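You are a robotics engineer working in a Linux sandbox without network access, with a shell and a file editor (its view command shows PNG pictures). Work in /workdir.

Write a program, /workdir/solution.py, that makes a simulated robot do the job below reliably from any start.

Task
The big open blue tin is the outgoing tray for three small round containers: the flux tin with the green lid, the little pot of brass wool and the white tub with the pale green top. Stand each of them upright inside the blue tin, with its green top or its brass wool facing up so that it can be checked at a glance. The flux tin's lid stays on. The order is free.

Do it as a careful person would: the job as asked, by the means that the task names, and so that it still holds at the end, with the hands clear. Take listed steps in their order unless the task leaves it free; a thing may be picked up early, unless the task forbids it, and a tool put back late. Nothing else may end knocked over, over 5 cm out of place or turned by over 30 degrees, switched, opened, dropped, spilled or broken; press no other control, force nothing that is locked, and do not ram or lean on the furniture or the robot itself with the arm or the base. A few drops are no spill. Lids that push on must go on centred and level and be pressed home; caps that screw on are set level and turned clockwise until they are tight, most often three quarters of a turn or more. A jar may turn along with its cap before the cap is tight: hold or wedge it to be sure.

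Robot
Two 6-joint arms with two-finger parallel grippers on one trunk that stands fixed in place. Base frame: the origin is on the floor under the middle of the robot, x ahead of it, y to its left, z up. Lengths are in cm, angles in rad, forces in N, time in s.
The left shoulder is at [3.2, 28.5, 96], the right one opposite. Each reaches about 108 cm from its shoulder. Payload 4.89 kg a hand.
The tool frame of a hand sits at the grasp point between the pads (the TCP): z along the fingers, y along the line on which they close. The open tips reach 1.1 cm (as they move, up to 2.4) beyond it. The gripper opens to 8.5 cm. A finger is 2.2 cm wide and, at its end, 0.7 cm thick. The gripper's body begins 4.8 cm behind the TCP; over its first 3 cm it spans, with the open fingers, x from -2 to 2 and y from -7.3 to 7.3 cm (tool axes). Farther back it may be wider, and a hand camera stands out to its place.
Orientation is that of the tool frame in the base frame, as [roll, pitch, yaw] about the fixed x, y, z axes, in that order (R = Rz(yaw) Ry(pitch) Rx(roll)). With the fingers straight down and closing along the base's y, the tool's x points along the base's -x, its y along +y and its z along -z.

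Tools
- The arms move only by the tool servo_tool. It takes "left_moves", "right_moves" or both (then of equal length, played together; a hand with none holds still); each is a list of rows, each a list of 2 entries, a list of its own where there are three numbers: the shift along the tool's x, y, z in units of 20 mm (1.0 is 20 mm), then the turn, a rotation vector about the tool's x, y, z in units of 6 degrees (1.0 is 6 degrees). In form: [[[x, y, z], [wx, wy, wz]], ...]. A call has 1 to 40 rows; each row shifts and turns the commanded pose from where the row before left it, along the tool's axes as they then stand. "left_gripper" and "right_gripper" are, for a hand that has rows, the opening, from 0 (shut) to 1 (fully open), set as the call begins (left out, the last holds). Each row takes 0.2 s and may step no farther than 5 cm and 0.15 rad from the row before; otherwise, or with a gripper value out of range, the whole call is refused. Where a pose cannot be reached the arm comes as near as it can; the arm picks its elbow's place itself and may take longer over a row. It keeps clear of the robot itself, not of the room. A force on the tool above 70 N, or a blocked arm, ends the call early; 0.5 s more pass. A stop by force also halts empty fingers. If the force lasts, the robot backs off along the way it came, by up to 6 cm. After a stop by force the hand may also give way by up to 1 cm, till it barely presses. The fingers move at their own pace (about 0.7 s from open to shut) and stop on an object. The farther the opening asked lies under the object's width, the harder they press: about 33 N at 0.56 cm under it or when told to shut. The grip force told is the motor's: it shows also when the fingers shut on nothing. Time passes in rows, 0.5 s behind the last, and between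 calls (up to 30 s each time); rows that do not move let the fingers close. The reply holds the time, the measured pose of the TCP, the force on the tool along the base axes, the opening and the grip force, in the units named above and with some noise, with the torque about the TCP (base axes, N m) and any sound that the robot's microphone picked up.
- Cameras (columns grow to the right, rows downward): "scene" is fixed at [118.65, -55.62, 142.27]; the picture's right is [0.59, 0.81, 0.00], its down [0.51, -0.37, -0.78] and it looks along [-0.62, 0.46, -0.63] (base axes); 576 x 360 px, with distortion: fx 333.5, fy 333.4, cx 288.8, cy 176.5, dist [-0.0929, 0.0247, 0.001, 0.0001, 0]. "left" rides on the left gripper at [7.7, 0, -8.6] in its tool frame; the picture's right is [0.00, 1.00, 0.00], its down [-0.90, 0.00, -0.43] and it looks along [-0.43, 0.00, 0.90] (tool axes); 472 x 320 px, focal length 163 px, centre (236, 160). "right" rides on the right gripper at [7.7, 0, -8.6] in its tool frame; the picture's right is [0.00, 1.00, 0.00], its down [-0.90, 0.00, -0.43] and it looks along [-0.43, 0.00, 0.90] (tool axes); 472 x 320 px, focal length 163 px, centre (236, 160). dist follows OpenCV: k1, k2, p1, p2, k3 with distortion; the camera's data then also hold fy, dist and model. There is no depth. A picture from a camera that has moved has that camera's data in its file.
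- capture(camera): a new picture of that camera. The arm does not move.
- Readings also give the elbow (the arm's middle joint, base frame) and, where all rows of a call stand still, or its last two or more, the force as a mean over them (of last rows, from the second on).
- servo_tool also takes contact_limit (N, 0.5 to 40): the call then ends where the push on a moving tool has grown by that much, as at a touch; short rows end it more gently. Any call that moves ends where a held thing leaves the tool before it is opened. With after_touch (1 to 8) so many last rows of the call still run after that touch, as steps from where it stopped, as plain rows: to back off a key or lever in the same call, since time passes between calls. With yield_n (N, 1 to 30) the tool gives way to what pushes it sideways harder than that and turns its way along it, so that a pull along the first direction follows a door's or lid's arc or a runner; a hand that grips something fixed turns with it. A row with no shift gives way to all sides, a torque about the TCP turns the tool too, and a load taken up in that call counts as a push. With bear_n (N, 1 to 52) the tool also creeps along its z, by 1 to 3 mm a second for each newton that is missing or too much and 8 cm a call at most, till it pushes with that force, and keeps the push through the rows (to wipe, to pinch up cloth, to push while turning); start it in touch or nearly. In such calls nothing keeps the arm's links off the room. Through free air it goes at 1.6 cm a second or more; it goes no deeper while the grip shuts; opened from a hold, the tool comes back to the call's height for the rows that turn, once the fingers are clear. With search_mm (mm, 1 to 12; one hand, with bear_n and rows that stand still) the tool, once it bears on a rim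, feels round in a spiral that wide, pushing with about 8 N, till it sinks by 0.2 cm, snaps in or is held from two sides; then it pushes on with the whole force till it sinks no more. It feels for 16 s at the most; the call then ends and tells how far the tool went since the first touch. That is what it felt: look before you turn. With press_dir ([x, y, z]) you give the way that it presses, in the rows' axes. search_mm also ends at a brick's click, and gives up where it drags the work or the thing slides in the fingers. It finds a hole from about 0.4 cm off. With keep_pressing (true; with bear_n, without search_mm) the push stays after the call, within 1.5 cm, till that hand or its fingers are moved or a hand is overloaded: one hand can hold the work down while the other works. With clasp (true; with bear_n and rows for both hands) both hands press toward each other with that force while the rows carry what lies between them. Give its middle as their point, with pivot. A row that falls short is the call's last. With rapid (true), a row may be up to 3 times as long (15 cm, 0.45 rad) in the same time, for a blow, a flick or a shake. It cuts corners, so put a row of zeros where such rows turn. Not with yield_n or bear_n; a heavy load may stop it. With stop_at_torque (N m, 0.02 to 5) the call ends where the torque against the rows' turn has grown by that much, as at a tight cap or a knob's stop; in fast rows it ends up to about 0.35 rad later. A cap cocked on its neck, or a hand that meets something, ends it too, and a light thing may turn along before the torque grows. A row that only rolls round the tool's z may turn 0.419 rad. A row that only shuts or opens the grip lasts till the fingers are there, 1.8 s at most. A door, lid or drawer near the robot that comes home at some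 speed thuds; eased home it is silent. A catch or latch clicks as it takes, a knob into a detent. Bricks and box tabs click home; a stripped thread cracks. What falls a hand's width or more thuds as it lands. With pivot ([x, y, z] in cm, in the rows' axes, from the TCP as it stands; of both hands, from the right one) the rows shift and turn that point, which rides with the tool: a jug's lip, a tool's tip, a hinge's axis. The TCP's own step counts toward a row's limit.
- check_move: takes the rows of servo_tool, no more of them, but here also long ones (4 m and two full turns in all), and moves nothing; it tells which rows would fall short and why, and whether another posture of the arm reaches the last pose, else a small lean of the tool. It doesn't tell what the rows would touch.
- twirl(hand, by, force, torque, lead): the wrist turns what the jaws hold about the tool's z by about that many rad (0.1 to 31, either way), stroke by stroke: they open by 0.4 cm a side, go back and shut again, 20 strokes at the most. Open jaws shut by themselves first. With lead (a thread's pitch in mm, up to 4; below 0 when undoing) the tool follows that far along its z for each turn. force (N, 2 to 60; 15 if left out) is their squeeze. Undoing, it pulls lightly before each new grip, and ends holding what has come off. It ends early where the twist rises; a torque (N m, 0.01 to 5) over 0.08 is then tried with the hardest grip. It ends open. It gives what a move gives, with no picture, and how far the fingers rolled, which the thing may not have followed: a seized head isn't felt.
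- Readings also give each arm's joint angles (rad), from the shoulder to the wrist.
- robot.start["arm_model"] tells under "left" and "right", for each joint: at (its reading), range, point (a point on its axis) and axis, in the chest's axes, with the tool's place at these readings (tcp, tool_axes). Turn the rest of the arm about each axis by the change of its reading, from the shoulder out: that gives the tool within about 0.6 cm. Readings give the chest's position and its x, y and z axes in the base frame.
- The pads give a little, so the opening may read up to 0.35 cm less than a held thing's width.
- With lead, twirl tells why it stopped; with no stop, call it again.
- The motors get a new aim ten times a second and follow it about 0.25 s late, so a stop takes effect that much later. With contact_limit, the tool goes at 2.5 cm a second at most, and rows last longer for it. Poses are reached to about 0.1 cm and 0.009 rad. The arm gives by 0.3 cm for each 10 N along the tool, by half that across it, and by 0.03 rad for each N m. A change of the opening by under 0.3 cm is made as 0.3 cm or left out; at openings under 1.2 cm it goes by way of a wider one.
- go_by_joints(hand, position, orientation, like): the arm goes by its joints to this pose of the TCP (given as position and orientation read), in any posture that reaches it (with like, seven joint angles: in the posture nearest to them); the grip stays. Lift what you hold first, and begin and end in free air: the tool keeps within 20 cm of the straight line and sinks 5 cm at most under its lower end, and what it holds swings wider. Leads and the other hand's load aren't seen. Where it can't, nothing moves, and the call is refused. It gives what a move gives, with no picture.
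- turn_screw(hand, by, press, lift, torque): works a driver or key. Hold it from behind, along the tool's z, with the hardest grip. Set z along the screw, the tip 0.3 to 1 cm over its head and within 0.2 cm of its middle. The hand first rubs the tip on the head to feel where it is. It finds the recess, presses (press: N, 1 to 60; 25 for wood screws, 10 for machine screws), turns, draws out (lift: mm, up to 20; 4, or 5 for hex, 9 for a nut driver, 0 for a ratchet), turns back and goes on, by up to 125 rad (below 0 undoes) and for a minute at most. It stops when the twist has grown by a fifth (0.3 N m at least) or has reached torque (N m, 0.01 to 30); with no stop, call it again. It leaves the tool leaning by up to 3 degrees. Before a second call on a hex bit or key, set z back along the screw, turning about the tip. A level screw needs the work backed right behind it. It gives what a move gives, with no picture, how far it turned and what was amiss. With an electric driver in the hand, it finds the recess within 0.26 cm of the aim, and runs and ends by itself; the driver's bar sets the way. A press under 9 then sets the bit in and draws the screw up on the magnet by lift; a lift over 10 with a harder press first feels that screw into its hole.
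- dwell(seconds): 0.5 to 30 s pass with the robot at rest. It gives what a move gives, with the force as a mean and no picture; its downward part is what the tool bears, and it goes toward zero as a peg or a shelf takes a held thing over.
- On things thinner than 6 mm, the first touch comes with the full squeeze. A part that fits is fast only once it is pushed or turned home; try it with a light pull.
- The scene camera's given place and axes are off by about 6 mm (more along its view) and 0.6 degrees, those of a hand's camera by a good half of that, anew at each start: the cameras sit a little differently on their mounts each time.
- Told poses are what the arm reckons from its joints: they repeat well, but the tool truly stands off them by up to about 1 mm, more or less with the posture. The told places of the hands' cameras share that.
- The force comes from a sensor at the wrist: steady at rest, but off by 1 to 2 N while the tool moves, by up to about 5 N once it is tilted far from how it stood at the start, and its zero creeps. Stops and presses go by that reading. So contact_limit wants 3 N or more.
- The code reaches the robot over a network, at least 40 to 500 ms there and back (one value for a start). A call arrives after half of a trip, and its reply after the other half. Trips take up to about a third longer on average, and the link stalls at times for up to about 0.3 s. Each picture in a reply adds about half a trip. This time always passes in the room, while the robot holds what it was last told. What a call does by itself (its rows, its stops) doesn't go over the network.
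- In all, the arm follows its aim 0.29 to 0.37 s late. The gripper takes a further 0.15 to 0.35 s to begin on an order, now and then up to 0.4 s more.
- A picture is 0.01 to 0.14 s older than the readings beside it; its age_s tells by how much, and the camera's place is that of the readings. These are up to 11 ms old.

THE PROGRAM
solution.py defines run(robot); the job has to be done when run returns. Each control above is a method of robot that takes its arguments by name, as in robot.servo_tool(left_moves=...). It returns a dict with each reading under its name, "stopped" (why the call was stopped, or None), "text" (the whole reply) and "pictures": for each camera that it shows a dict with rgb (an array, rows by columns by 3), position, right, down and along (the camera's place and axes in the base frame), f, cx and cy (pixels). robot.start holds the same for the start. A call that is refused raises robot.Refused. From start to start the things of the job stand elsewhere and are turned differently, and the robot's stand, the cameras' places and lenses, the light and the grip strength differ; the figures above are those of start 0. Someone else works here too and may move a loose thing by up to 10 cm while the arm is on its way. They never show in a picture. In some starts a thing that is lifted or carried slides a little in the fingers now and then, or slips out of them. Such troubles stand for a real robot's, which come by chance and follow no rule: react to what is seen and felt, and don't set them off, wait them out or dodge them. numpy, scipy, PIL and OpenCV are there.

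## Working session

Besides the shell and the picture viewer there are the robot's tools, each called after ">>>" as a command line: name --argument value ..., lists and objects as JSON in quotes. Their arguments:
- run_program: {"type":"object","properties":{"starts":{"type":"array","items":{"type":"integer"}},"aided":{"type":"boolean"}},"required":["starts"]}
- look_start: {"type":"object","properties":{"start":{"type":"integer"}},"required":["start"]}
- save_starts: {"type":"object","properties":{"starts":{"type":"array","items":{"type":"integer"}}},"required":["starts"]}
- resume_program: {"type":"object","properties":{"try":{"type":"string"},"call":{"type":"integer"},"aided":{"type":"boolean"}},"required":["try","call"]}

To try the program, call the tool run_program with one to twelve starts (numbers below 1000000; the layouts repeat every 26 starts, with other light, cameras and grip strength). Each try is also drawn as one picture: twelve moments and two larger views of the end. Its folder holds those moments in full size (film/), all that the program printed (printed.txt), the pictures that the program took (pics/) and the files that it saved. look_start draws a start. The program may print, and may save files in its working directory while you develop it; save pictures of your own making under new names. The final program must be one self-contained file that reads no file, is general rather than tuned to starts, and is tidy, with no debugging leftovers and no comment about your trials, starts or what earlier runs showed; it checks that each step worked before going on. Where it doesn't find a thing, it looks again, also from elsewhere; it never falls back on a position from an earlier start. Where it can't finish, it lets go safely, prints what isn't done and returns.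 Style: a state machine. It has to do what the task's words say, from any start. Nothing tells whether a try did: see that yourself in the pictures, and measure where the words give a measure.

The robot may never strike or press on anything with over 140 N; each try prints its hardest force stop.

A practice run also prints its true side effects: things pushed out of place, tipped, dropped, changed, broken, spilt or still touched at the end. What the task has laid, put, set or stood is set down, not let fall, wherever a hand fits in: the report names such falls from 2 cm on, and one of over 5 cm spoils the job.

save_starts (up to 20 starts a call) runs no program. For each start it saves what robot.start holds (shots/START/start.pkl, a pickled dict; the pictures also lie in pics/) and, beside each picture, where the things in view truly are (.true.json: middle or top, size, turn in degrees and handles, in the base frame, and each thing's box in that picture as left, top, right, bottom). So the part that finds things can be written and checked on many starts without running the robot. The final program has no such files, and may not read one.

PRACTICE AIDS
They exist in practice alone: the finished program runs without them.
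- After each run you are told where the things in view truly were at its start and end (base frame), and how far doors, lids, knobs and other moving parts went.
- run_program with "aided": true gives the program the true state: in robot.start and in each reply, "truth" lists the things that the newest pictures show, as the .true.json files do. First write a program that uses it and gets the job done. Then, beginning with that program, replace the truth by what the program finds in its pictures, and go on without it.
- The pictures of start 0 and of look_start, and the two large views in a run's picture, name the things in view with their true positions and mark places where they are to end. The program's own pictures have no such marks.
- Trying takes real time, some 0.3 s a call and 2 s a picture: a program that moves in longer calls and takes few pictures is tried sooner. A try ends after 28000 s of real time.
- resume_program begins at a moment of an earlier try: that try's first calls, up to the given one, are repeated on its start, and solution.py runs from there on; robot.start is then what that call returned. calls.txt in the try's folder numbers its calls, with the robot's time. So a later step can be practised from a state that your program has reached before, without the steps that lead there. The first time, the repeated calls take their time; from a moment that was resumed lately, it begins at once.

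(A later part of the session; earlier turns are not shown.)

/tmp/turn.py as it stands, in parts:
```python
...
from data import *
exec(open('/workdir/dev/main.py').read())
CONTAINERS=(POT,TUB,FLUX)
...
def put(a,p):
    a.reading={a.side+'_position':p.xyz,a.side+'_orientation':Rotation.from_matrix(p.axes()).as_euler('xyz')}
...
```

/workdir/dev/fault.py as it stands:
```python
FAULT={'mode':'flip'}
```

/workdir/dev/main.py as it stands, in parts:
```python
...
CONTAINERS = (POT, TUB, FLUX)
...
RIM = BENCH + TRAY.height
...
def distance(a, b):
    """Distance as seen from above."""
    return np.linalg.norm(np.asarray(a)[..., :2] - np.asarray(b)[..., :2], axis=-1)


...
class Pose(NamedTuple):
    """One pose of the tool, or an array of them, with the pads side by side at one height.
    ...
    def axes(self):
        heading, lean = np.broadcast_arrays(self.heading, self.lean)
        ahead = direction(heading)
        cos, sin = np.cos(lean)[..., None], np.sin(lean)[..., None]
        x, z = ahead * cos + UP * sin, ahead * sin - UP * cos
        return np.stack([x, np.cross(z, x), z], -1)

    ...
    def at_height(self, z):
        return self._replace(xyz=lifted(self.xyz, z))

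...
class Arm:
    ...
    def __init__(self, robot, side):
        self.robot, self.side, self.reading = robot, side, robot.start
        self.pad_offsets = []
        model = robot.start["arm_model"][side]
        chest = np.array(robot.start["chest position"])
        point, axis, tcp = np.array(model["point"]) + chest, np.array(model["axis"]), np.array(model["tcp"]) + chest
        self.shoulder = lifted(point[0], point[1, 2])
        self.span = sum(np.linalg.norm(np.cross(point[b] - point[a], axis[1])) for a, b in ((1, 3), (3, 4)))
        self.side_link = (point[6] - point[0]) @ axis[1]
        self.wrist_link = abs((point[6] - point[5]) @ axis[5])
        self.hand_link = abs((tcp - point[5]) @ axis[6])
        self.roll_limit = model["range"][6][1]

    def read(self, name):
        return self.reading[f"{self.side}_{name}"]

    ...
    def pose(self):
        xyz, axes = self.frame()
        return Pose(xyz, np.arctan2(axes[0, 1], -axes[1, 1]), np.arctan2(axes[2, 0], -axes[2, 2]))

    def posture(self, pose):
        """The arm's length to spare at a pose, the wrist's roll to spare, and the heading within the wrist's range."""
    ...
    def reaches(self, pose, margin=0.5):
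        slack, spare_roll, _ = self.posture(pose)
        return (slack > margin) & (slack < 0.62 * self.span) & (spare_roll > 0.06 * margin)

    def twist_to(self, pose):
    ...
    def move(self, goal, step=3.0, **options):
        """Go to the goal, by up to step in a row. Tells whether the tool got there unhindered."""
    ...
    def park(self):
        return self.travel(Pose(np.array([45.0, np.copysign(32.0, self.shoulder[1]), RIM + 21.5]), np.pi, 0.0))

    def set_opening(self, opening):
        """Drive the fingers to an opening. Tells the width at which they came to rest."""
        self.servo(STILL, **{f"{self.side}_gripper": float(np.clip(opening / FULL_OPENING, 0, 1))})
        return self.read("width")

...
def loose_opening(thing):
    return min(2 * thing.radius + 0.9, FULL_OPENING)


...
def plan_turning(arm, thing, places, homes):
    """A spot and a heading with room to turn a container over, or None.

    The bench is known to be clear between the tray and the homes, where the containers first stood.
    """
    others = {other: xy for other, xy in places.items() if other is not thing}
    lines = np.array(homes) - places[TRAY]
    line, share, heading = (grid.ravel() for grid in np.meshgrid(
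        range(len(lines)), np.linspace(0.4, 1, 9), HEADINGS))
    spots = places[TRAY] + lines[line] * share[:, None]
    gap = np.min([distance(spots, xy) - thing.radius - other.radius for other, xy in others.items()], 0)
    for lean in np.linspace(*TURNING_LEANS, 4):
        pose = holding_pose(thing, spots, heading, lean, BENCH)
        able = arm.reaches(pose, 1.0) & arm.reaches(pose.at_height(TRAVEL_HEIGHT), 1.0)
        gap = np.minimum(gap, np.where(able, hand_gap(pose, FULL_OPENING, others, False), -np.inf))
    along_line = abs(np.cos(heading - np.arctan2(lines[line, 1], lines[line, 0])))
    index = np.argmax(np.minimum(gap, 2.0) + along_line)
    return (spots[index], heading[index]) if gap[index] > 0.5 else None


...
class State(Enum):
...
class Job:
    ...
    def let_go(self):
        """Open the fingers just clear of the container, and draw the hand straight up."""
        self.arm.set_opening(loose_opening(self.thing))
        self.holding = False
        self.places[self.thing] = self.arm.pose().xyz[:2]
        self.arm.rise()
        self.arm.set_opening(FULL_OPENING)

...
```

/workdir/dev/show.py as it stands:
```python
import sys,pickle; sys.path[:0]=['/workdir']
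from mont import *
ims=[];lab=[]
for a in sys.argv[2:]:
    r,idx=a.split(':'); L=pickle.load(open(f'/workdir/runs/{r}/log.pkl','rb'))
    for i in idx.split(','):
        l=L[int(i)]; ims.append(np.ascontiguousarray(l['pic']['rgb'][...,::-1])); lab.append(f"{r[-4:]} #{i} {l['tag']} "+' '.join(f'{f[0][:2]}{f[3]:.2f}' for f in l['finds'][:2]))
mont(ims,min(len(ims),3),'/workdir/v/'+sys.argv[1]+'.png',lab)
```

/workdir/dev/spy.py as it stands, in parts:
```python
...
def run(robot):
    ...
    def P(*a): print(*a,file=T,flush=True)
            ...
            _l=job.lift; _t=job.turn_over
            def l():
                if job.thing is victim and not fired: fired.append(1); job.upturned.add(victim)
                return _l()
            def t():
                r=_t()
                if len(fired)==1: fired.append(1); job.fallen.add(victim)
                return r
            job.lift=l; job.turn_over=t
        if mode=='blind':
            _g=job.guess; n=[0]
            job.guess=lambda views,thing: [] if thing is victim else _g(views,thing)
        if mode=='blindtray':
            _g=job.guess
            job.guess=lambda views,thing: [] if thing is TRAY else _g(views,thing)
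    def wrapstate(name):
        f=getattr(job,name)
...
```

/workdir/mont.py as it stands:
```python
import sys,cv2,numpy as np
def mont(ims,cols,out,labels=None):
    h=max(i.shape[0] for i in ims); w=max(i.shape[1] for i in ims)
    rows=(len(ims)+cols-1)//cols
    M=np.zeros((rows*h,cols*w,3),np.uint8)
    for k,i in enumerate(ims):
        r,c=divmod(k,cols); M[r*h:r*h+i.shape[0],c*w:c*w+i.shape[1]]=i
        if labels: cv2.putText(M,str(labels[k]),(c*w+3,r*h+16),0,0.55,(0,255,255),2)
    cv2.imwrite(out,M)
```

>>> run_program --starts '[0,1,2,3]' --aided true

```text
start 0: the program ran to its end; ended at 275 s after 118 calls; force stops 0; side effects: none; picture: runs/014_start0/film.png
truly, at the start (base frame, cm): flux tin middle [86.3, -12.7, 76.9], turned -45.0 degrees; spares tin middle [60.8, -2.5, 80.2], turned -147.0 degrees; brass wool tip cleaner middle [37.0, 13.0, 77.2], turned -103.0 degrees; tub of degreasing paste middle [91.9, -22.0, 77.2], turned 3.0 degrees; black meter lead middle [59.5, 28.9, 76.3]; brass wool middle [37.0, 13.0, 78.1], slid to -0.0 (shut 0.0, open 1.1); voltmeter dial middle [69.7, 27.3, 79.3], turned to 0.0 degrees (shut 0.0, open 90.0); six volt battery middle [47.4, 39.6, 81.3], turned -48.0 degrees; six volt battery middle [51.9, 43.6, 81.3], turned -44.0 degrees; red meter lead middle [70.7, 14.6, 76.3]; blue voltmeter middle [70.7, 28.3, 77.4], turned -45.0 degrees; red meter probe middle [75.9, 22.9, 76.6], turned -135.0 degrees; black meter clip middle [68.2, 36.4, 76.6], turned -45.0 degrees; six volt battery middle [56.4, 47.5, 81.3], turned -40.0 degrees; flux tin lid middle [86.3, -12.7, 77.6], turned -45.0 degrees
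truly, at the end (base frame, cm): flux tin middle [63.3, 2.9, 77.3], turned 151.0 degrees; spares tin middle [60.8, -2.5, 80.2], turned -147.0 degrees; brass wool tip cleaner middle [64.4, -6.2, 77.6], turned 32.0 degrees; tub of degreasing paste middle [56.9, -2.6, 77.6], turned 84.0 degrees; six volt battery middle [47.4, 39.6, 81.3], turned -48.0 degrees; six volt battery middle [51.9, 43.6, 81.3], turned -44.0 degrees; six volt battery middle [56.4, 47.5, 81.3], turned -40.0 degrees; black meter lead middle [59.5, 28.9, 76.3]; voltmeter dial middle [69.7, 27.3, 79.3], turned to 0.0 degrees (shut 0.0, open 90.0); black meter clip middle [68.2, 36.4, 76.6], turned -45.0 degrees; blue voltmeter middle [70.7, 28.3, 77.4], turned -45.0 degrees; brass wool middle [64.4, -6.2, 78.5], slid to -0.0 (shut 0.0, open 1.1); red meter lead middle [70.7, 14.6, 76.3]; red meter probe middle [75.9, 22.9, 76.6], turned -135.0 degrees; flux tin lid middle [63.3, 2.9, 78.0], turned 151.0 degrees; bulb cap middle [81.7, 45.6, 84.9], turned -45.0 degrees
truly, parts that move: brass wool slides from 0 (shut) to 11 (open) mm: -0 at the start, -0 to -0 on the way, -0 at the end; voltmeter dial turns from 0 (shut) to 90 (open) degrees: 0 at the start, 0 to 0 on the way, 0 at the end; new power switch button slides from 0 (shut) to 3 (open) mm: -0 at the start, -0 to -0 on the way, -0 at the end; worn power switch button slides from 0 (shut) to 3 (open) mm: -0 at the start, -0 to -0 on the way, -0 at the end
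FAULT flip flux
surv insp h OK OK G set_ turn sear OK choo fini

start 1: the program ran to its end; ended at 203 s after 103 calls; force stops 0; side effects: none; picture: runs/014_start1/film.png
truly, at the start (base frame, cm): flux tin middle [89.8, -16.2, 76.9], turned -45.0 degrees; spares tin middle [63.1, -7.5, 80.2], turned 38.0 degrees; brass wool tip cleaner middle [39.5, 8.0, 77.2], turned -132.0 degrees; tub of degreasing paste middle [84.8, -31.7, 77.2], turned 58.0 degrees; brass wool middle [39.5, 8.0, 78.1], slid to -0.0 (shut 0.0, open 1.1); black meter lead middle [63.0, 25.3, 76.3]; red meter lead middle [74.2, 11.1, 76.3]; voltmeter dial middle [73.2, 23.8, 79.3], turned to 0.0 degrees (shut 0.0, open 90.0); six volt battery middle [50.9, 36.1, 81.3], turned -48.0 degrees; blue voltmeter middle [74.2, 24.8, 77.4], turned -45.0 degrees; red meter probe middle [79.4, 19.4, 76.6], turned -135.0 degrees; six volt battery middle [55.4, 40.0, 81.3], turned -44.0 degrees; black meter clip middle [71.7, 32.9, 76.6], turned -45.0 degrees; six volt battery middle [59.9, 44.0, 81.3], turned -40.0 degrees
truly, at the end (base frame, cm): spares tin middle [63.1, -7.5, 80.2], turned 38.0 degrees; brass wool tip cleaner middle [66.4, -10.9, 77.6], turned -4.0 degrees; tub of degreasing paste middle [63.0, -3.6, 77.6], turned 23.0 degrees; six volt battery middle [50.9, 36.1, 81.3], turned -48.0 degrees; six volt battery middle [55.4, 40.0, 81.3], turned -44.0 degrees; six volt battery middle [59.9, 44.0, 81.3], turned -40.0 degrees; black meter lead middle [63.0, 25.3, 76.3]; flux tin lid middle [58.4, -10.7, 78.0], turned 70.0 degrees; black meter clip middle [71.7, 32.9, 76.6], turned -45.0 degrees; voltmeter dial middle [73.2, 23.8, 79.3], turned to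 0.0 degrees (shut 0.0, open 90.0); brass wool middle [66.4, -10.9, 78.5], slid to -0.0 (shut 0.0, open 1.1); blue voltmeter middle [74.2, 24.8, 77.4], turned -45.0 degrees
truly, parts that move: brass wool slides from 0 (shut) to 11 (open) mm: -0 at the start, -0 to -0 on the way, -0 at the end; voltmeter dial turns from 0 (shut) to 90 (open) degrees: 0 at the start, 0 to 0 on the way, 0 at the end; new power switch button slides from 0 (shut) to 3 (open) mm: -0 at the start, -0 to -0 on the way, -0 at the end
FAULT flip pot
The pot of brass wool slipped out of the fingers.
surv insp h G reco sear OK h OK OK choo fini

start 2: the program ran to its end; ended at 347 s after 229 calls; force stops 0; side effects: none; picture: runs/014_start2/film.png
truly, at the start (base frame, cm): spares tin middle [69.4, 0.9, 80.2], turned 61.0 degrees; brass wool tip cleaner middle [49.6, 25.7, 77.2], turned -54.0 degrees; tub of degreasing paste middle [81.7, -14.0, 77.2], turned 62.0 degrees; brass wool middle [49.6, 25.7, 78.1], slid to -0.0 (shut 0.0, open 1.1); six volt battery middle [54.4, 46.7, 81.3], turned -48.0 degrees; black meter lead middle [66.6, 35.9, 76.3]; voltmeter dial middle [76.8, 34.4, 79.3], turned to 0.0 degrees (shut 0.0, open 90.0); six volt battery middle [59.0, 50.6, 81.3], turned -44.0 degrees; red meter lead middle [77.7, 21.7, 76.3]; blue voltmeter middle [77.8, 35.4, 77.4], turned -45.0 degrees
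truly, at the end (base frame, cm): flux tin middle [56.9, 26.4, 76.9], turned 30.0 degrees; spares tin middle [69.4, 0.9, 80.2], turned 61.0 degrees; brass wool tip cleaner middle [70.7, -4.2, 77.6], turned 53.0 degrees; tub of degreasing paste middle [70.9, 4.3, 77.6], turned -13.0 degrees; flux tin lid middle [56.9, 26.4, 77.6], turned 30.0 degrees; black meter lead middle [66.6, 35.9, 76.3]; six volt battery middle [54.4, 46.7, 81.3], turned -48.0 degrees; voltmeter dial middle [76.8, 34.4, 79.3], turned to 0.0 degrees (shut 0.0, open 90.0); red meter lead middle [77.7, 21.7, 76.3]; six volt battery middle [59.0, 50.6, 81.3], turned -44.0 degrees; blue voltmeter middle [77.8, 35.4, 77.4], turned -45.0 degrees; black meter clip middle [75.3, 43.5, 76.6], turned -45.0 degrees; red meter probe middle [83.0, 29.9, 76.6], turned -135.0 degrees; six volt battery middle [63.5, 54.6, 81.3], turned -40.0 degrees; brass wool middle [70.7, -4.2, 78.5], slid to -0.0 (shut 0.0, open 1.1); bulb cap middle [88.7, 52.7, 84.9], turned -45.0 degrees
truly, parts that move: brass wool slides from 0 (shut) to 11 (open) mm: -0 at the start, -0 to -0 on the way, -0 at the end; voltmeter dial turns from 0 (shut) to 90 (open) degrees: 0 at the start, 0 to 0 on the way, 0 at the end; new power switch button slides from 0 (shut) to 3 (open) mm: -0 at the start, -0 to -0 on the way, -0 at the end
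FAULT flip flux
The flux tin is nowhere to be seen standing flat.
The flux tin is nowhere to be seen standing flat.
NOT done: stand the flux tin in the blue tin.
surv insp d OK h OK G set_ turn sear h h h h h h h h h h h h choo sear choo fini

start 3: the program ran to its end; ended at 300 s after 142 calls; force stops 0; side effects: none; picture: runs/014_start3/film.png
truly, at the start (base frame, cm): flux tin middle [93.3, -12.7, 76.9], turned -45.0 degrees; spares tin middle [69.5, -2.1, 80.2], turned -138.0 degrees; brass wool tip cleaner middle [54.0, 21.1, 77.2], turned 1.0 degrees; tub of degreasing paste middle [99.5, -22.3, 77.2], turned -113.0 degrees; six volt battery middle [54.4, 39.6, 81.3], turned -48.0 degrees; brass wool middle [54.0, 21.1, 78.1], slid to -0.0 (shut 0.0, open 1.1); six volt battery middle [59.0, 43.6, 81.3], turned -44.0 degrees; black meter lead middle [66.6, 28.8, 76.3]; voltmeter dial middle [76.8, 27.3, 79.3], turned to 0.0 degrees (shut 0.0, open 90.0); six volt battery middle [63.5, 47.5, 81.3], turned -40.0 degrees; blue voltmeter middle [77.8, 28.3, 77.4], turned -45.0 degrees; black meter clip middle [75.3, 36.4, 76.6], turned -45.0 degrees; red meter lead middle [77.7, 14.6, 76.3]; red meter probe middle [83.0, 22.9, 76.6], turned -135.0 degrees; bulb cap middle [93.3, 41.1, 84.9], turned -45.0 degrees
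truly, at the end (base frame, cm): flux tin middle [64.0, -3.4, 77.3], turned 75.0 degrees; spares tin middle [69.5, -2.1, 80.2], turned -138.0 degrees; brass wool tip cleaner middle [71.6, -6.3, 77.6], turned 116.0 degrees; tub of degreasing paste middle [70.3, 2.1, 77.6], turned -7.0 degrees; six volt battery middle [54.4, 39.6, 81.3], turned -48.0 degrees; six volt battery middle [59.0, 43.6, 81.3], turned -44.0 degrees; six volt battery middle [63.5, 47.5, 81.3], turned -40.0 degrees; black meter lead middle [66.6, 28.8, 76.3]; voltmeter dial middle [76.8, 27.3, 79.3], turned to 0.0 degrees (shut 0.0, open 90.0); black meter clip middle [75.3, 36.4, 76.6], turned -45.0 degrees; blue voltmeter middle [77.8, 28.3, 77.4], turned -45.0 degrees; flux tin lid middle [64.0, -3.4, 78.0], turned 75.0 degrees
truly, parts that move: brass wool slides from 0 (shut) to 11 (open) mm: -0 at the start, -0 to -0 on the way, -0 at the end; voltmeter dial turns from 0 (shut) to 90 (open) degrees: 0 at the start, 0 to 0 on the way, 0 at the end; new power switch button slides from 0 (shut) to 3 (open) mm: -0 at the start, -0 to -0 on the way, -0 at the end; worn power switch button slides from 0 (shut) to 3 (open) mm: -0 at the start, -0 to -0 on the way, -0 at the end; torch slider slides from 0 (shut) to 7 (open) mm: 0 at the start, 0 to 0 on the way, 0 at the end
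FAULT flip tub
The white tub slipped out of the fingers.
The white tub slipped out of the fingers.
surv insp OK G set_ reco put_ insp h sear G reco sear G reco sear OK OK choo fini
```

```bash
cd /workdir && for s in 0 2; do sed -n '/^SET_ASIDE/,/^CHOOSE/p' runs/014_start$s/trace.txt | sed 's/stopped in row.*: the force on the tool changed.*/TOUCH/' | cut -c1-150 | head -32; echo; done; sed -n '/^SET_ASIDE/,/^PUT/p' runs/014_start3/trace.txt | cut -c1-190
```

```text
SET_ASIDE flux
   right n=19 t=156.3 [37.83 12.89 90.45] h145 l25 slack 26.8 F [0.6, -0.2, 0.0] w 5.92 gf 31.8 
   right n=22 t=161.7 [37.82 12.72 79.75] h145 l25 slack 29.3 F [0.0, 0.1, 0.4] w 5.92 gf 31.7 
   right n=20 t=165.5 [37.73 12.61 78.59] h145 l25 slack 29.6 F [0.2, 0.1, 1.3] w 5.92 gf 31.9 TOUCH
TURN_OVER flux
   right n=2 t=167.3 [37.73 12.61 78.59] h145 l25 slack 29.6 F [0.2, 0.2, 0.9] w 6.72 gf 0.0 
   right n=4 t=169.1 [38.36 12.2  78.44] h145 l50 slack 27.6 F [-0.1, -0.1, -0.5] w 6.72 gf 0.1 
   right n=2 t=170.9 [38.36 12.2  78.45] h145 l50 slack 27.5 F [0.0, 0.1, 0.0] w 5.92 gf 33.1 
   right n=4 t=173.6 [38.21 12.24 82.4 ] h145 l50 slack 27.2 F [0.2, 0.2, -0.8] w 5.92 gf 32.9 
   right n=13 t=177.2 [35.97 13.83 82.33] h145 l-40 slack 25.5 F [0.2, -0.9, -0.5] w 5.92 gf 32.8 
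   right n=2 t=178.6 [36.06 13.79 81.53] h145 l-40 slack 25.8 F [-0.3, -0.3, -0.5] w 5.92 gf 33.1 
   right n=21 t=182.5 [35.94 13.85 80.33] h145 l-40 slack 25.8 F [0.3, -1.3, 1.1] w 5.92 gf 32.8 TOUCH
   right n=2 t=184.3 [35.94 13.85 80.33] h145 l-40 slack 25.8 F [0.2, -0.9, 0.1] w 6.72 gf 0.1 
   right n=13 t=187.9 [38.44 12.08 79.93] h145 l50 slack 27.4 F [-0.3, 0.0, -0.4] w 6.72 gf 0.1 
   right n=2 t=189.9 [38.45 12.08 79.92] h145 l50 slack 27.4 F [-0.6, 0.2, -0.4] w 4.84 gf 0.1 
   right n=1 t=191.2 [38.45 12.08 79.92] h145 l50 slack 27.4 F [-0.6, 0.1, -0.4] w 4.84 gf 0.0 
   right n=2 t=193.2 [38.45 12.08 79.98] h145 l50 slack 27.4 F [-0.4, 0.3, -0.3] w 6.72 gf 0.2 
   right n=8 t=195.8 [38.43 12.06 90.51] h145 l50 slack 25.6 F [0.0, 0.2, -0.4] w 6.72 gf 0.1 
   right n=2 t=197.8 [38.43 12.06 90.51] h145 l50 slack 25.6 F [0.0, 0.2, -0.2] w 8.52 gf 0.0 
SEARCH flux
   right n=6 t=200.1 [51.13  3.11 94.56] h145 l25 slack 21.9 F [-0.1, -0.1, 0.0] w 8.52 gf 0.0 
   pic 21 right
     find flux within 20 score 0.16 NO [40.25 10.28] err [ 0.65 -0.32] z 76.0 tilt 0
     find flux within 4 score 0.00 NO [ 46.84 -12.24] err [  7.24 -22.84] z 76.0 tilt 0
     find flux within 3 score 0.06 NO [62.24 -4.68] err [ 22.64 -15.28] z 76.0 tilt 0
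   right n=17 t=203.9 [44.02 18.55 94.44] h-139 l25 slack 6.5 F [2.4, -2.4, -0.4] w 8.52 gf 0.0 
   right n=18 t=208.6 [ 44.96 -31.91 106.55] h-180 l-0 slack 37.2 F [-0.2, 0.0, 0.2] w 8.52 gf 0.0 
   left n=10 t=211.6 [43.73 26.64 94.53] h-110 l25 slack 44.3 F [0.7, -0.8, -0.3] w 8.52 gf 0.0 
   pic 22 left
     find flux within 20 score 1.09 ok [39.65 11.08] err [0.05 0.48] z 76.0 tilt 0
CHOOSE flux

SET_ASIDE flux
   right n=17 t=160.3 [56.64 26.14 90.38] h135 l25 slack 6.7 F [0.9, -0.7, -1.2] w 5.92 gf 34.4 
   right n=22 t=165.7 [56.76 26.33 79.7 ] h135 l25 slack 8.3 F [0.4, 0.1, -0.9] w 5.92 gf 34.1 
   right n=20 t=169.5 [56.75 26.37 78.55] h135 l25 slack 8.3 F [0.0, -0.5, 0.3] w 5.92 gf 34.6 TOUCH
TURN_OVER flux
   right n=2 t=171.2 [56.75 26.37 78.55] h135 l25 slack 8.3 F [0.2, 0.0, -0.1] w 6.8 gf 0.0 
   right n=4 t=173.0 [57.24 25.83 78.45] h135 l50 slack 8.0 F [-0.3, -0.5, -1.2] w 6.8 gf 0.1 
   right n=2 t=174.9 [57.31 25.79 78.52] h135 l50 slack 7.9 F [-0.6, -0.5, -0.6] w 5.92 gf 35.3 
   right n=4 t=177.4 [57.23 25.81 82.25] h135 l50 slack 7.7 F [-0.5, -0.4, -2.2] w 5.92 gf 35.7 
   right n=13 t=180.1 [56.01 27.   82.46] h135 l-6 slack 6.3 F [0.4, 0.3, -0.6] w 5.92 gf 35.9 
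   right n=9 t=182.1 [56.03 26.98 80.86] h135 l-6 slack 6.6 F [1.3, 0.4, 1.1] w 5.92 gf 35.9 TOUCH
   right n=2 t=183.8 [56.03 26.98 80.85] h135 l-6 slack 6.6 F [0.8, 0.5, 0.1] w 6.68 gf 0.0 
   right n=7 t=185.2 [56.06 26.99 82.47] h135 l-6 slack 6.3 F [0.6, 0.2, -0.8] w 6.68 gf 0.1 
   right n=2 t=186.9 [56.05 26.98 82.46] h135 l-6 slack 6.3 F [0.7, 0.4, -0.7] w 8.48 gf 0.1 
SEARCH flux
   right n=6 t=188.0 [56.06 26.98 82.46] h135 l-6 slack 6.3 F [0.6, 0.7, -0.8] w 8.48 gf 0.1 
   left n=17 t=189.2 [ 44.98  31.84 106.02] h180 l0 slack 37.5 F [-0.3, -0.1, 0.1] w 8.48 gf 0.1 
   left n=21 t=190.3 [ 44.94  31.78 105.9 ] h179 l-0 slack 37.6 F [0.0, -0.1, 0.2] w 8.48 gf 0.1 
   left n=1 t=191.4 [ 45.04  31.93 106.02] h180 l0 slack 37.5 F [0.1, 0.0, 0.4] w 8.48 gf 0.1 
   right n=6 t=192.6 [56.02 26.99 82.59] h135 l-6 slack 6.3 F [0.6, 0.3, -0.4] w 8.48 gf 0.0 
   right n=6 t=193.7 [56.02 26.99 82.58] h135 l-6 slack 6.3 F [0.5, 0.5, -0.2] w 8.48 gf 0.1 
   right n=6 t=194.8 [56.02 26.99 82.58] h135 l-6 slack 6.3 F [0.2, 0.5, -0.1] w 8.48 gf 0.0 
   right n=6 t=196.0 [56.02 26.99 82.58] h135 l-6 slack 6.3 F [0.2, 0.3, 0.0] w 8.48 gf 0.0 
   right n=6 t=197.1 [56.02 27.   82.58] h135 l-6 slack 6.3 F [0.3, 0.5, -0.3] w 8.48 gf 0.0 
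   left n=17 t=198.2 [ 45.03  31.93 106.02] h180 l0 slack 37.5 F [0.0, 0.1, 0.4] w 8.48 gf 0.1 
   left n=21 t=199.4 [ 45.03  31.93 106.02] h180 l0 slack 37.5 F [-0.2, -0.1, 0.4] w 8.48 gf 0.1 
   left n=1 t=200.5 [ 44.99  32.06 106.01] h-180 l0 slack 37.5 F [0.0, -0.4, 0.2] w 8.48 gf 0.1 
   pic 23 scene
     find flux within 60 score 1.09 ok [56.8 25.3] err [-0.1 -1.1] z 76.0 tilt 0
   left n=17 t=202.3 [ 45.    32.07 106.01] h-179 l0 slack 37.4 F [0.1, -0.4, 0.4] w 8.48 gf 0.0 
   left n=21 t=203.4 [ 45.02  32.07 105.89] h-180 l0 slack 37.5 F [0.0, -0.1, 0.4] w 8.48 gf 0.1 
   left n=1 t=204.6 [ 44.96  31.98 106.01] h-180 l0 slack 37.5 F [0.1, 0.1, 0.2] w 8.48 gf 0.1 

SET_ASIDE tub
   right n=21 t=98.3 [54.45 20.94 90.79] h125 l25 slack 13.8 F [-0.3, -0.5, 0.1] w 7.89 gf 28.1 
   right n=24 t=104.2 [54.37 21.1  79.46] h125 l25 slack 15.6 F [0.1, -1.0, 1.1] w 7.89 gf 27.7 stopped in row 24 (right hand): the force on the tool changed by as much as was asked; the com
   pic 14 right
     find tub within 3 score 0.08 NO [54.13 21.18] err [-0.27  0.08] z 76.0 tilt 0
RECOVER tub
   right n=2 t=105.9 [54.37 21.1  79.46] h125 l25 slack 15.6 F [0.2, -1.0, 1.2] w 7.89 gf 28.3 
PUT_BACK tub
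```

```bash
cd /workdir && ls runs/014_start2; grep -n "" runs/014_start2/calls.txt | sed -n '82,92p' | cut -c1-420; python3 dev/show.py a 014_start2:23 014_start0:21,22
```

```text
calls.txt
film
film.png
log.pkl
pics
printed.txt
solution.py
trace.txt
82:82 174.9 s servo_tool
83:83 177.4 s servo_tool
84:84 180.1 s servo_tool
85:85 182.1 s servo_tool
86:86 183.8 s servo_tool
87:87 185.2 s servo_tool
88:88 186.9 s servo_tool
89:89 188.0 s servo_tool
90:90 189.2 s servo_tool
91:91 190.3 s servo_tool
92:92 191.4 s servo_tool
```

View /workdir/v/a.png

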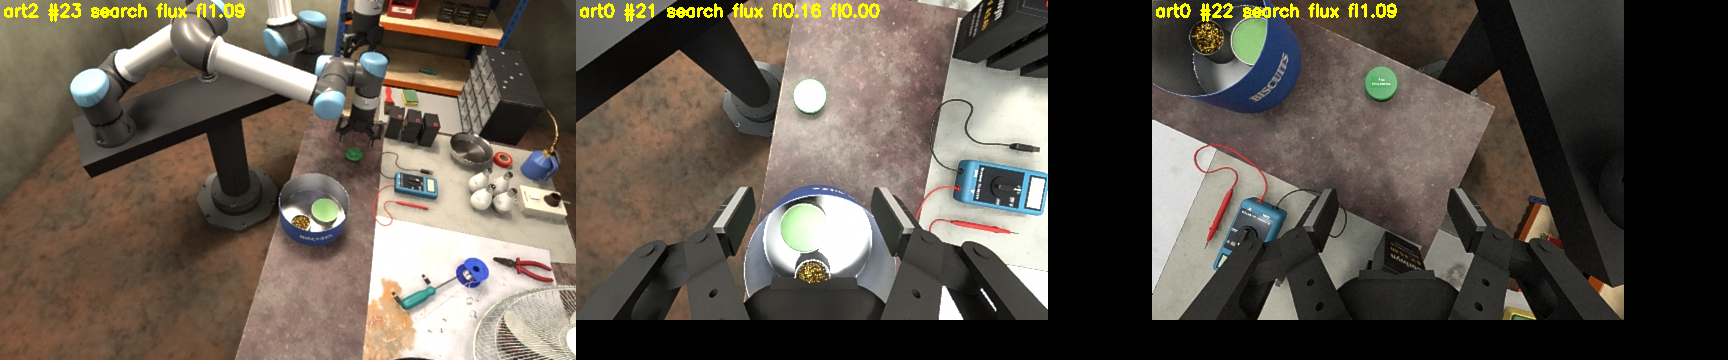

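```bash
cd /workdir && python3 - <<'EOF'
s=open('dev/main.py').read()
def rep(a,b):
    global s
    assert s.count(a)==1,(s.count(a),a)
    s=s.replace(a,b)
rep('''        self.roll_limit = model["range"][6][1]
''','''        self.roll_limit = model["range"][6][1]
        self.parking = np.array([40.0, np.copysign(44.0, self.shoulder[1]), RIM + 21.5])
''')
rep('''        slack, spare_roll, _ = self.posture(pose)
        return (slack > margin) & (slack < 0.62 * self.span) & (spare_roll > 0.06 * margin)
''','''        """Whether the arm can take a pose, and keeps clear of the other arm's parking place in it."""
        slack, spare_roll, _ = self.posture(pose)
        wrist = pose.xyz - self.hand_link * pose.axes()[..., 2]
        apart = np.minimum(*(distance(point, self.parking * (1, -1, 1)) for point in (pose.xyz, wrist)))
        return (slack > margin) & (slack < 0.62 * self.span) & (spare_roll > 0.06 * margin) & (apart > 25.0)
''')
rep("Pose(np.array([45.0, np.copysign(32.0, self.shoulder[1]), RIM + 21.5]), np.pi, 0.0)","Pose(self.parking, np.pi, 0.0)")
rep('''    The bench is known to be clear between the tray and the homes, where the containers first stood.
''','''    The bench is clear between the tray and the homes, where the containers first stood. The camera comes lowest,
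    so it is kept on the robot's side.
''')
rep('''    along_line = abs(np.cos(heading - np.arctan2(lines[line, 1], lines[line, 0])))
    index = np.argmax(np.minimum(gap, 2.0) + along_line)
''','''    merit = np.minimum(gap, 2.0) - np.cos(heading - np.arctan2(spots[:, 1], spots[:, 0]))
    index = np.argmax(np.where(gap > 0.5, merit - 0.02 * distance(spots, arm.shoulder), -np.inf))
''')
open('dev/main.py','w').write(s)
p=open('dev/spy.py').read()
i=p.index("            def t():"); j=p.index("            job.lift=l;")
p=p[:i]+"""            def t():
                if len(fired)>1: return _t()
                fired.append(1); a=job.arm; take,put=job.turns[0]
                a.set_opening(loose_opening(victim)); a.move(take); a.set_opening(2*victim.radius-1); a.move(take.at_height(88))
                a.move(put.at_height(88)._replace(lean=np.radians(-85))); a.move(a.pose().at_height(86)); a.set_opening(8.5); a.move(put.at_height(91))
                job.fallen.add(victim); job.let_go(); return State.SEARCH
"""+p[j:]
open('dev/spy.py','w').write(p)
EOF
cat dev/main.py dev/fault.py dev/spy.py > solution.py && python3 -c "import solution" && awk 'length>120' dev/main.py; cat /tmp/turn.py; cat /tmp/seat.py
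```

```text
import sys; sys.path[:0]=['/workdir/dev']
from data import *
exec(open('/workdir/dev/main.py').read())
CONTAINERS=(POT,TUB,FLUX)
class Rb: pass
L={}
for d in shots():
    if d['cam']=='scene' and int(d['run'][1:])<26: L[int(d['run'][1:])]={k:v[0] for k,v in d['true'].items()}
TH={'tub':TUB,'flux':FLUX,'pot':POT,'tray':TRAY}
def put(a,p):
    a.reading={a.side+'_position':p.xyz,a.side+'_orientation':Rotation.from_matrix(p.axes()).as_euler('xyz')}
for s in sorted(L):
    r=Rb(); r.start=pickle.load(open(f'/workdir/shots/{s}/start.pkl','rb')); arms=[Arm(r,'left'),Arm(r,'right')]
    by=lambda xy: sorted(arms,key=lambda a:distance(a.shoulder,xy))
    P={TH[k]:v.copy() for k,v in L[s].items()}; inside=[]; left=list(CONTAINERS); out=[]
    for t in CONTAINERS:
        a=by(P[t])[0]; g=plan_grasp(a,t,P,False,[]); left.remove(t)
        put(a,holding_pose(t,P[t],g.heading,g.lean,BENCH).at_height(TRAVEL_HEIGHT))
        v=next(viewpoints(a,P[TRAY],g.lean,TRAVEL_HEIGHT+2,P[t])); put(a,v)
        edge=(v.xyz[:2]-P[TRAY])@np.array([1,1])/2**.5
        contents={k:P[k] for k in (TRAY,*inside)}
        seat=plan_seat(a,t,g.lean,contents,{o:by(P[o])[0] for o in left},[])
        turned=seat._replace(xyz=v.xyz); w=a.path(turned,3)
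        P[t]=(seat.xyz-holding_pose(t,np.zeros(2),seat.heading,seat.lean,TRAY_FLOOR).xyz)[:2]
        gap=min([float(hand_gap(seat,loose_opening(t),contents,True)),TRAY_INSIDE-t.radius-distance(P[t],P[TRAY])]+[distance(P[t],P[o])-t.radius-o.radius for o in inside])
        inside.append(t)
        out.append(f"{t.name[:4]} tw{np.degrees(a.twist_to(seat)):4.0f} {'  ' if a.reaches(turned) else 'XX'} draw{distance(w.xyz,v.xyz).max():4.1f} gap{gap:.1f} edge{edge:5.1f}")
    print(s,' | '.join(out))
import sys; sys.path[:0]=['/workdir/dev']
from data import *
exec(open('/workdir/dev/main.py').read())
from multiprocessing import Pool
class Rb: pass
L={}
for d in shots():
    if d['cam']=='scene' and int(d['run'][1:])<26: L[int(d['run'][1:])]={k:v[0] for k,v in d['true'].items()}
TH={'tub':TUB,'flux':FLUX,'pot':POT,'tray':TRAY}
def one(args):
    s,order,seed=args
    r=Rb(); r.start=pickle.load(open(f'/workdir/shots/{s}/start.pkl','rb')); arms=[Arm(r,'left'),Arm(r,'right')]
    by=lambda xy: sorted(arms,key=lambda a:distance(a.shoulder,xy))
    P={TH[k]:v.copy() for k,v in L[s].items()}
    rng=np.random.default_rng(seed)
    if seed:
        for t in CONTAINERS:
            for _ in range(50):
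                a=rng.uniform(0,6.28); q=P[t]+rng.uniform(0,10)*np.array([np.cos(a),np.sin(a)])
                if all(distance(q,P[o])>t.radius+o.radius+1.0 for o in P if o is not t) and distance(by(q)[0].shoulder,q)<105.5: P[t]=q; break
    inside=[]; out=[]; left=list(order)
    while left:
        for t in left:
            g=None
            for a in by(P[t]):
                g=plan_grasp(a,t,P,False,[])
                if g: break
            if g: break
        if not g: return (s,seed,[t.name[:4] for t in order],'NO GRASP',[(t.name,P[t].round(1),round(float(distance(P[t],P[TRAY])-9.8-t.radius),1)) for t in left])
        left.remove(t)
        contents={k:P[k] for k in (TRAY,*inside)}
        seat=plan_seat(g.arm,t,g.lean,contents,{o:by(P[o])[0] for o in left},[])
        if seat is None: return (s,seed,[t.name[:4] for t in order],'NO SEAT',t.name,np.degrees(g.lean))
        hp=holding_pose(t,np.zeros(2),seat.heading,seat.lean,TRAY_FLOOR)
        P[t]=(seat.xyz-hp.xyz)[:2]
        gap=min([float(hand_gap(seat,loose_opening(t),contents,True)),TRAY_INSIDE-t.radius-distance(P[t],P[TRAY])]+[distance(P[t],P[o])-t.radius-o.radius for o in inside])
        inside.append(t); out.append(round(gap,2))
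        if next(viewpoints(g.arm,P[TRAY],g.lean,TRAVEL_HEIGHT+1,P[t]),None) is None: return (s,seed,'','NO VIEW',t.name)
    # regrasp of each in the tray
    re=[any(plan_grasp(a,t,P,True,[]) for a in arms) for t in CONTAINERS]
    return (s,seed,[t.name[:4] for t in order],'ok',out,re)
if __name__=='__main__':
    jobs=[(s,o,0) for s in L for o in itertools.permutations(CONTAINERS)]+[(s,CONTAINERS,1+s*100+k) for s in L for k in range(12)]
    def idx(j): return (j[0],[CONTAINERS.index(t) for t in j[1]],j[2])
    def w(j): return one((j[0],[CONTAINERS[i] for i in j[1]],j[2]))
    with Pool(os.cpu_count()) as p: R=p.map(w,[idx(j) for j in jobs])
    for r in R:
        if r[3]!='ok' or min(r[4])<0.7 or not all(r[5]): print(r)
    g=np.array([r[4] for r in R if r[3]=='ok']); print(len(R),len(g),np.percentile(g,[0,5,50],axis=0))
```

```bash
cd /workdir && sed -i 's/plan_grasp(a,t,P,False,\[\])/plan_grasp(a,t,P,BENCH,[])/; s/plan_grasp(a,t,P,True,\[\])/plan_grasp(a,t,P,TRAY_FLOOR,[])/; s/for o in itertools.permutations(CONTAINERS)/for o in [CONTAINERS]/; s/range(12)/range(8)/' /tmp/seat.py && python3 - <<'EOF'
s=open('/tmp/seat.py').read()
s=s.replace("    inside=[]; out=[]; left=list(order)\n","    inside=[]; out=[]; left=list(order); H=[P[t].copy() for t in CONTAINERS]; T=[]\n")
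s=s.replace("        left.remove(t)\n","        left.remove(t); T.append(''.join(a.side[0] for a in arms if plan_turning(a,t,P,H)))\n")
s=s.replace("'ok',out,re)","'ok',out,re,T)").replace("or not all(r[5])","or not all(r[5]) or 'l' not in r[6][0] or 'r' not in r[6][1] or 'r' not in r[6][2]")
open('/tmp/seat.py','w').write(s)
EOF
time OMP_NUM_THREADS=1 python3 /tmp/seat.py 2>&1 | sed 's/np.float64//g' | tail -30
```

```text
(7, 707, ['pot ', 'whit', 'flux'], 'ok', [1.31, (1.4), 1.19], [True, True, True], ['l', 'l', 'l'])
(7, 708, ['pot ', 'whit', 'flux'], 'ok', [1.31, (1.4), 1.19], [True, True, True], ['l', 'l', 'l'])
(9, 901, ['pot ', 'whit', 'flux'], 'ok', [1.31, 1.32, 1.19], [True, True, True], ['', 'r', 'r'])
(11, 1101, ['pot ', 'whit', 'flux'], 'ok', [1.31, 1.32, 1.19], [True, True, True], ['r', 'r', 'r'])
(11, 1104, ['pot ', 'whit', 'flux'], 'ok', [1.31, 1.32, 1.19], [True, True, True], ['r', 'r', 'r'])
(11, 1105, ['pot ', 'whit', 'flux'], 'ok', [1.31, 1.32, 1.19], [True, True, True], ['r', 'r', 'r'])
(11, 1107, ['pot ', 'whit', 'flux'], 'ok', [1.31, (1.4), 1.19], [True, True, True], ['r', 'r', 'r'])
(13, 1305, ['pot ', 'whit', 'flux'], 'ok', [1.31, 1.32, 1.19], [True, True, True], ['', 'r', 'r'])
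(15, 1501, ['pot ', 'whit', 'flux'], 'ok', [1.31, 1.32, 1.19], [True, True, True], ['l', 'l', 'l'])
(15, 1503, ['pot ', 'whit', 'flux'], 'ok', [1.31, (1.4), 1.19], [True, True, True], ['l', 'l', 'l'])
(15, 1506, ['pot ', 'whit', 'flux'], 'ok', [1.31, 1.32, 1.19], [True, True, True], ['l', 'l', 'l'])
(15, 1508, ['pot ', 'whit', 'flux'], 'ok', [1.31, (1.4), 1.19], [True, True, True], ['l', 'l', 'l'])
(16, 1604, ['pot ', 'whit', 'flux'], 'ok', [1.31, 1.32, 1.19], [True, True, True], ['r', 'r', 'r'])
(16, 1605, ['pot ', 'whit', 'flux'], 'ok', [1.31, 1.32, 1.19], [True, True, True], ['r', 'r', 'r'])
(17, 1702, ['pot ', 'whit', 'flux'], 'ok', [1.31, 1.32, 1.19], [True, True, True], ['r', 'r', 'r'])
(17, 1703, ['pot ', 'whit', 'flux'], 'ok', [1.31, 1.32, 1.19], [True, True, True], ['r', 'r', 'r'])
(19, 1907, ['pot ', 'whit', 'flux'], 'ok', [1.31, 1.32, 1.19], [True, True, True], ['r', 'r', 'r'])
(20, 2005, ['pot ', 'whit', 'flux'], 'ok', [1.31, 1.32, 1.19], [True, True, True], ['r', 'r', 'r'])
(20, 2007, ['pot ', 'whit', 'flux'], 'ok', [1.31, 1.32, 1.19], [True, True, True], ['r', 'r', 'r'])
(21, 2103, ['pot ', 'whit', 'flux'], 'ok', [1.31, 1.32, 1.19], [True, True, True], ['l', 'l', 'l'])
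(21, 2104, ['pot ', 'whit', 'flux'], 'ok', [1.31, 1.32, 1.19], [True, True, True], ['l', 'l', 'l'])
(21, 2105, ['pot ', 'whit', 'flux'], 'ok', [1.31, 1.32, 1.19], [True, True, True], ['l', 'l', 'l'])
(21, 2106, ['pot ', 'whit', 'flux'], 'ok', [1.31, 1.32, 1.19], [True, True, True], ['l', 'l', 'l'])
(21, 2107, ['pot ', 'whit', 'flux'], 'ok', [1.31, 1.32, 1.19], [True, True, True], ['l', 'l', 'l'])
(21, 2108, ['pot ', 'whit', 'flux'], 'ok', [1.31, 1.32, 1.19], [True, True, True], ['l', 'l', 'l'])
(22, 2202, ['pot ', 'whit', 'flux'], 'ok', [1.31, 1.32, 1.19], [True, True, True], ['r', 'r', 'lr'])
(23, 2308, ['pot ', 'whit', 'flux'], 'ok', [1.31, 1.32, 1.19], [True, True, True], ['', 'r', 'r'])
234 234 [[1.15 0.39 0.89]
 [1.31 1.32 1.19]
 [1.31 1.32 1.19]]
real	8m39.847s
user	15m17.103s
sys	1m21.573s
```

>>> run_program --starts '[0,2,4,5]' --aided true

```text
start 0: the program ran to its end; ended at 259 s after 110 calls; force stops 0; side effects: none; picture: runs/015_start0/film.png
truly, at the start (base frame, cm): flux tin middle [86.3, -12.7, 76.9], turned -45.0 degrees; spares tin middle [60.8, -2.5, 80.2], turned -147.0 degrees; brass wool tip cleaner middle [37.0, 13.0, 77.2], turned -103.0 degrees; tub of degreasing paste middle [91.9, -22.0, 77.2], turned 3.0 degrees; black meter lead middle [59.5, 28.9, 76.3]; brass wool middle [37.0, 13.0, 78.1], slid to -0.0 (shut 0.0, open 1.1); voltmeter dial middle [69.7, 27.3, 79.3], turned to 0.0 degrees (shut 0.0, open 90.0); six volt battery middle [47.4, 39.6, 81.3], turned -48.0 degrees; six volt battery middle [51.9, 43.6, 81.3], turned -44.0 degrees; red meter lead middle [70.7, 14.6, 76.3]; blue voltmeter middle [70.7, 28.3, 77.4], turned -45.0 degrees; red meter probe middle [75.9, 22.9, 76.6], turned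 -135.0 degrees; black meter clip middle [68.2, 36.4, 76.6], turned -45.0 degrees; six volt battery middle [56.4, 47.5, 81.3], turned -40.0 degrees; flux tin lid middle [86.3, -12.7, 77.6], turned -45.0 degrees
truly, at the end (base frame, cm): flux tin middle [63.6, 3.0, 77.3], turned -168.0 degrees; spares tin middle [60.8, -2.5, 80.2], turned -147.0 degrees; brass wool tip cleaner middle [64.3, -5.9, 77.6], turned 32.0 degrees; tub of degreasing paste middle [56.8, -2.3, 77.6], turned 78.0 degrees; six volt battery middle [47.4, 39.6, 81.3], turned -48.0 degrees; six volt battery middle [51.9, 43.6, 81.3], turned -44.0 degrees; six volt battery middle [56.4, 47.5, 81.3], turned -40.0 degrees; black meter lead middle [59.5, 28.9, 76.3]; black meter clip middle [68.2, 36.4, 76.6], turned -45.0 degrees; screw dish middle [70.0, 55.9, 78.1], turned -45.0 degrees; voltmeter dial middle [69.7, 27.3, 79.3], turned to 0.0 degrees (shut 0.0, open 90.0); blue voltmeter middle [70.7, 28.3, 77.4], turned -45.0 degrees
truly, parts that move: brass wool slides from 0 (shut) to 11 (open) mm: -0 at the start, -0 to -0 on the way, -0 at the end; voltmeter dial turns from 0 (shut) to 90 (open) degrees: 0 at the start, 0 to 0 on the way, 0 at the end; new power switch button slides from 0 (shut) to 3 (open) mm: -0 at the start, -0 to -0 on the way, -0 at the end; worn power switch button slides from 0 (shut) to 3 (open) mm: -0 at the start, -0 to -0 on the way, -0 at the end
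FAULT flip flux
surv insp h OK OK G set_ turn sear OK choo fini

start 2: the program ran to its end; ended at 250 s after 110 calls; force stops 0; side effects: none; picture: runs/015_start2/film.png
truly, at the start (base frame, cm): spares tin middle [69.4, 0.9, 80.2], turned 61.0 degrees; brass wool tip cleaner middle [49.6, 25.7, 77.2], turned -54.0 degrees; tub of degreasing paste middle [81.7, -14.0, 77.2], turned 62.0 degrees; brass wool middle [49.6, 25.7, 78.1], slid to -0.0 (shut 0.0, open 1.1); six volt battery middle [54.4, 46.7, 81.3], turned -48.0 degrees; black meter lead middle [66.6, 35.9, 76.3]; voltmeter dial middle [76.8, 34.4, 79.3], turned to 0.0 degrees (shut 0.0, open 90.0); six volt battery middle [59.0, 50.6, 81.3], turned -44.0 degrees; red meter lead middle [77.7, 21.7, 76.3]; blue voltmeter middle [77.8, 35.4, 77.4], turned -45.0 degrees
truly, at the end (base frame, cm): flux tin middle [73.5, 4.9, 77.3], turned -54.0 degrees; spares tin middle [69.4, 0.9, 80.2], turned 61.0 degrees; brass wool tip cleaner middle [72.4, -3.3, 77.6], turned 70.0 degrees; tub of degreasing paste middle [65.9, 1.3, 77.6], turned 96.0 degrees; six volt battery middle [54.4, 46.7, 81.3], turned -48.0 degrees; six volt battery middle [59.0, 50.6, 81.3], turned -44.0 degrees; six volt battery middle [63.5, 54.6, 81.3], turned -40.0 degrees; black meter lead middle [66.6, 35.9, 76.3]
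truly, parts that move: brass wool slides from 0 (shut) to 11 (open) mm: -0 at the start, -0 to -0 on the way, -0 at the end; voltmeter dial turns from 0 (shut) to 90 (open) degrees: 0 at the start, 0 to 0 on the way, 0 at the end; new power switch button slides from 0 (shut) to 3 (open) mm: -0 at the start, -0 to -0 on the way, -0 at the end
FAULT flip flux
surv insp OK h OK G set_ put_ insp h sear OK choo fini

start 4: the program ran to its end; ended at 539 s after 247 calls; force stops 0; side effects: tip cleaner tipped; picture: runs/015_start4/film.png
truly, at the start (base frame, cm): flux tin middle [93.3, -19.8, 76.9], turned -45.0 degrees; spares tin middle [71.1, -15.2, 80.2], turned 40.0 degrees; brass wool tip cleaner middle [57.5, 12.4, 77.2], turned -135.0 degrees; tub of degreasing paste middle [100.6, -34.2, 77.2], turned 54.0 degrees; brass wool middle [57.5, 12.4, 78.1], slid to -0.0 (shut 0.0, open 1.1); six volt battery middle [54.4, 32.5, 81.3], turned -48.0 degrees; black meter lead middle [66.6, 21.8, 76.3]; voltmeter dial middle [76.8, 20.3, 79.3], turned to 0.0 degrees (shut 0.0, open 90.0); six volt battery middle [59.0, 36.5, 81.3], turned -44.0 degrees; red meter lead middle [77.7, 7.6, 76.3]; blue voltmeter middle [77.8, 21.2, 77.4], turned -45.0 degrees; red meter probe middle [83.0, 15.8, 76.6], turned -135.0 degrees; six volt battery middle [63.5, 40.5, 81.3], turned -40.0 degrees; black meter clip middle [75.3, 29.3, 76.6], turned -45.0 degrees; flux tin lid middle [93.3, -19.8, 77.6], turned -45.0 degrees
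truly, at the end (base frame, cm): spares tin middle [71.1, -15.2, 80.2], turned 40.0 degrees; brass wool tip cleaner middle [47.4, 9.1, 79.1], turned -80.0 degrees; tub of degreasing paste middle [67.7, -12.8, 77.6], turned -116.0 degrees; six volt battery middle [54.4, 32.5, 81.3], turned -48.0 degrees; six volt battery middle [59.0, 36.5, 81.3], turned -44.0 degrees; six volt battery middle [63.5, 40.5, 81.3], turned -40.0 degrees; brass wool middle [48.3, 9.3, 79.1], slid to -0.0 (shut 0.0, open 1.1)
truly, parts that move: brass wool slides from 0 (shut) to 11 (open) mm: -0 at the start, -0 to -0 on the way, -0 at the end; voltmeter dial turns from 0 (shut) to 90 (open) degrees: 0 at the start, 0 to 0 on the way, 0 at the end; new power switch button slides from 0 (shut) to 3 (open) mm: -0 at the start, -0 to -0 on the way, -0 at the end; worn power switch button slides from 0 (shut) to 3 (open) mm: -0 at the start, -0 to -0 on the way, -0 at the end; fan speed slider slides from 0 (shut) to 5 (open) mm: 0 at the start, 0 to 0 on the way, 0 at the end
FAULT flip pot
The pot of brass wool is nowhere to be seen standing flat.
NOT done: stand the pot of brass wool in the blue tin.
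surv insp G set_ turn sear h sear h sear h sear h sear h sear h sear h sear h OK OK choo fini

start 5: the program ran to its end; ended at 352 s after 170 calls; force stops 0; side effects: none; picture: runs/015_start5/film.png
truly, at the start (base frame, cm): spares tin middle [73.6, -8.0, 80.2], turned -36.0 degrees; brass wool tip cleaner middle [57.2, 7.7, 77.2], turned 55.0 degrees; tub of degreasing paste middle [92.0, -36.5, 77.2], turned 149.0 degrees; brass wool middle [57.2, 7.7, 78.1], slid to -0.0 (shut 0.0, open 1.1); voltmeter dial middle [76.8, 27.3, 79.3], turned to 0.0 degrees (shut 0.0, open 90.0); red meter lead middle [77.7, 14.6, 76.3]; black meter lead middle [66.6, 28.9, 76.3]; blue voltmeter middle [77.8, 28.3, 77.4], turned -45.0 degrees; red meter probe middle [83.0, 22.9, 76.6], turned -135.0 degrees; six volt battery middle [54.4, 39.6, 81.3], turned -48.0 degrees; black meter clip middle [75.3, 36.4, 76.6], turned -45.0 degrees; six volt battery middle [59.0, 43.6, 81.3], turned -44.0 degrees; six volt battery middle [63.5, 47.5, 81.3], turned -40.0 degrees; bulb cap middle [93.3, 41.1, 84.9], turned -45.0 degrees; bulb cap middle [88.7, 45.6, 84.9], turned -45.0 degrees; unfinished LED bulb middle [93.3, 41.1, 80.9], turned -45.0 degrees
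truly, at the end (base frame, cm): flux tin middle [69.3, -10.7, 77.3], turned 75.0 degrees; spares tin middle [73.6, -8.0, 80.2], turned -36.0 degrees; brass wool tip cleaner middle [77.2, -11.4, 77.6], turned 166.0 degrees; tub of degreasing paste middle [73.2, -3.1, 77.6], turned -153.0 degrees; six volt battery middle [54.4, 39.6, 81.3], turned -48.0 degrees; six volt battery middle [59.0, 43.6, 81.3], turned -44.0 degrees; six volt battery middle [63.5, 47.5, 81.3], turned -40.0 degrees; black meter lead middle [66.6, 28.9, 76.3]
truly, parts that move: brass wool slides from 0 (shut) to 11 (open) mm: -0 at the start, -0 to -0 on the way, -0 at the end; voltmeter dial turns from 0 (shut) to 90 (open) degrees: 0 at the start, 0 to 0 on the way, 0 at the end; new power switch button slides from 0 (shut) to 3 (open) mm: -0 at the start, -0 to -0 on the way, -0 at the end
FAULT flip tub
surv insp d OK h G set_ turn sear G set_ turn sear OK OK choo fini
```

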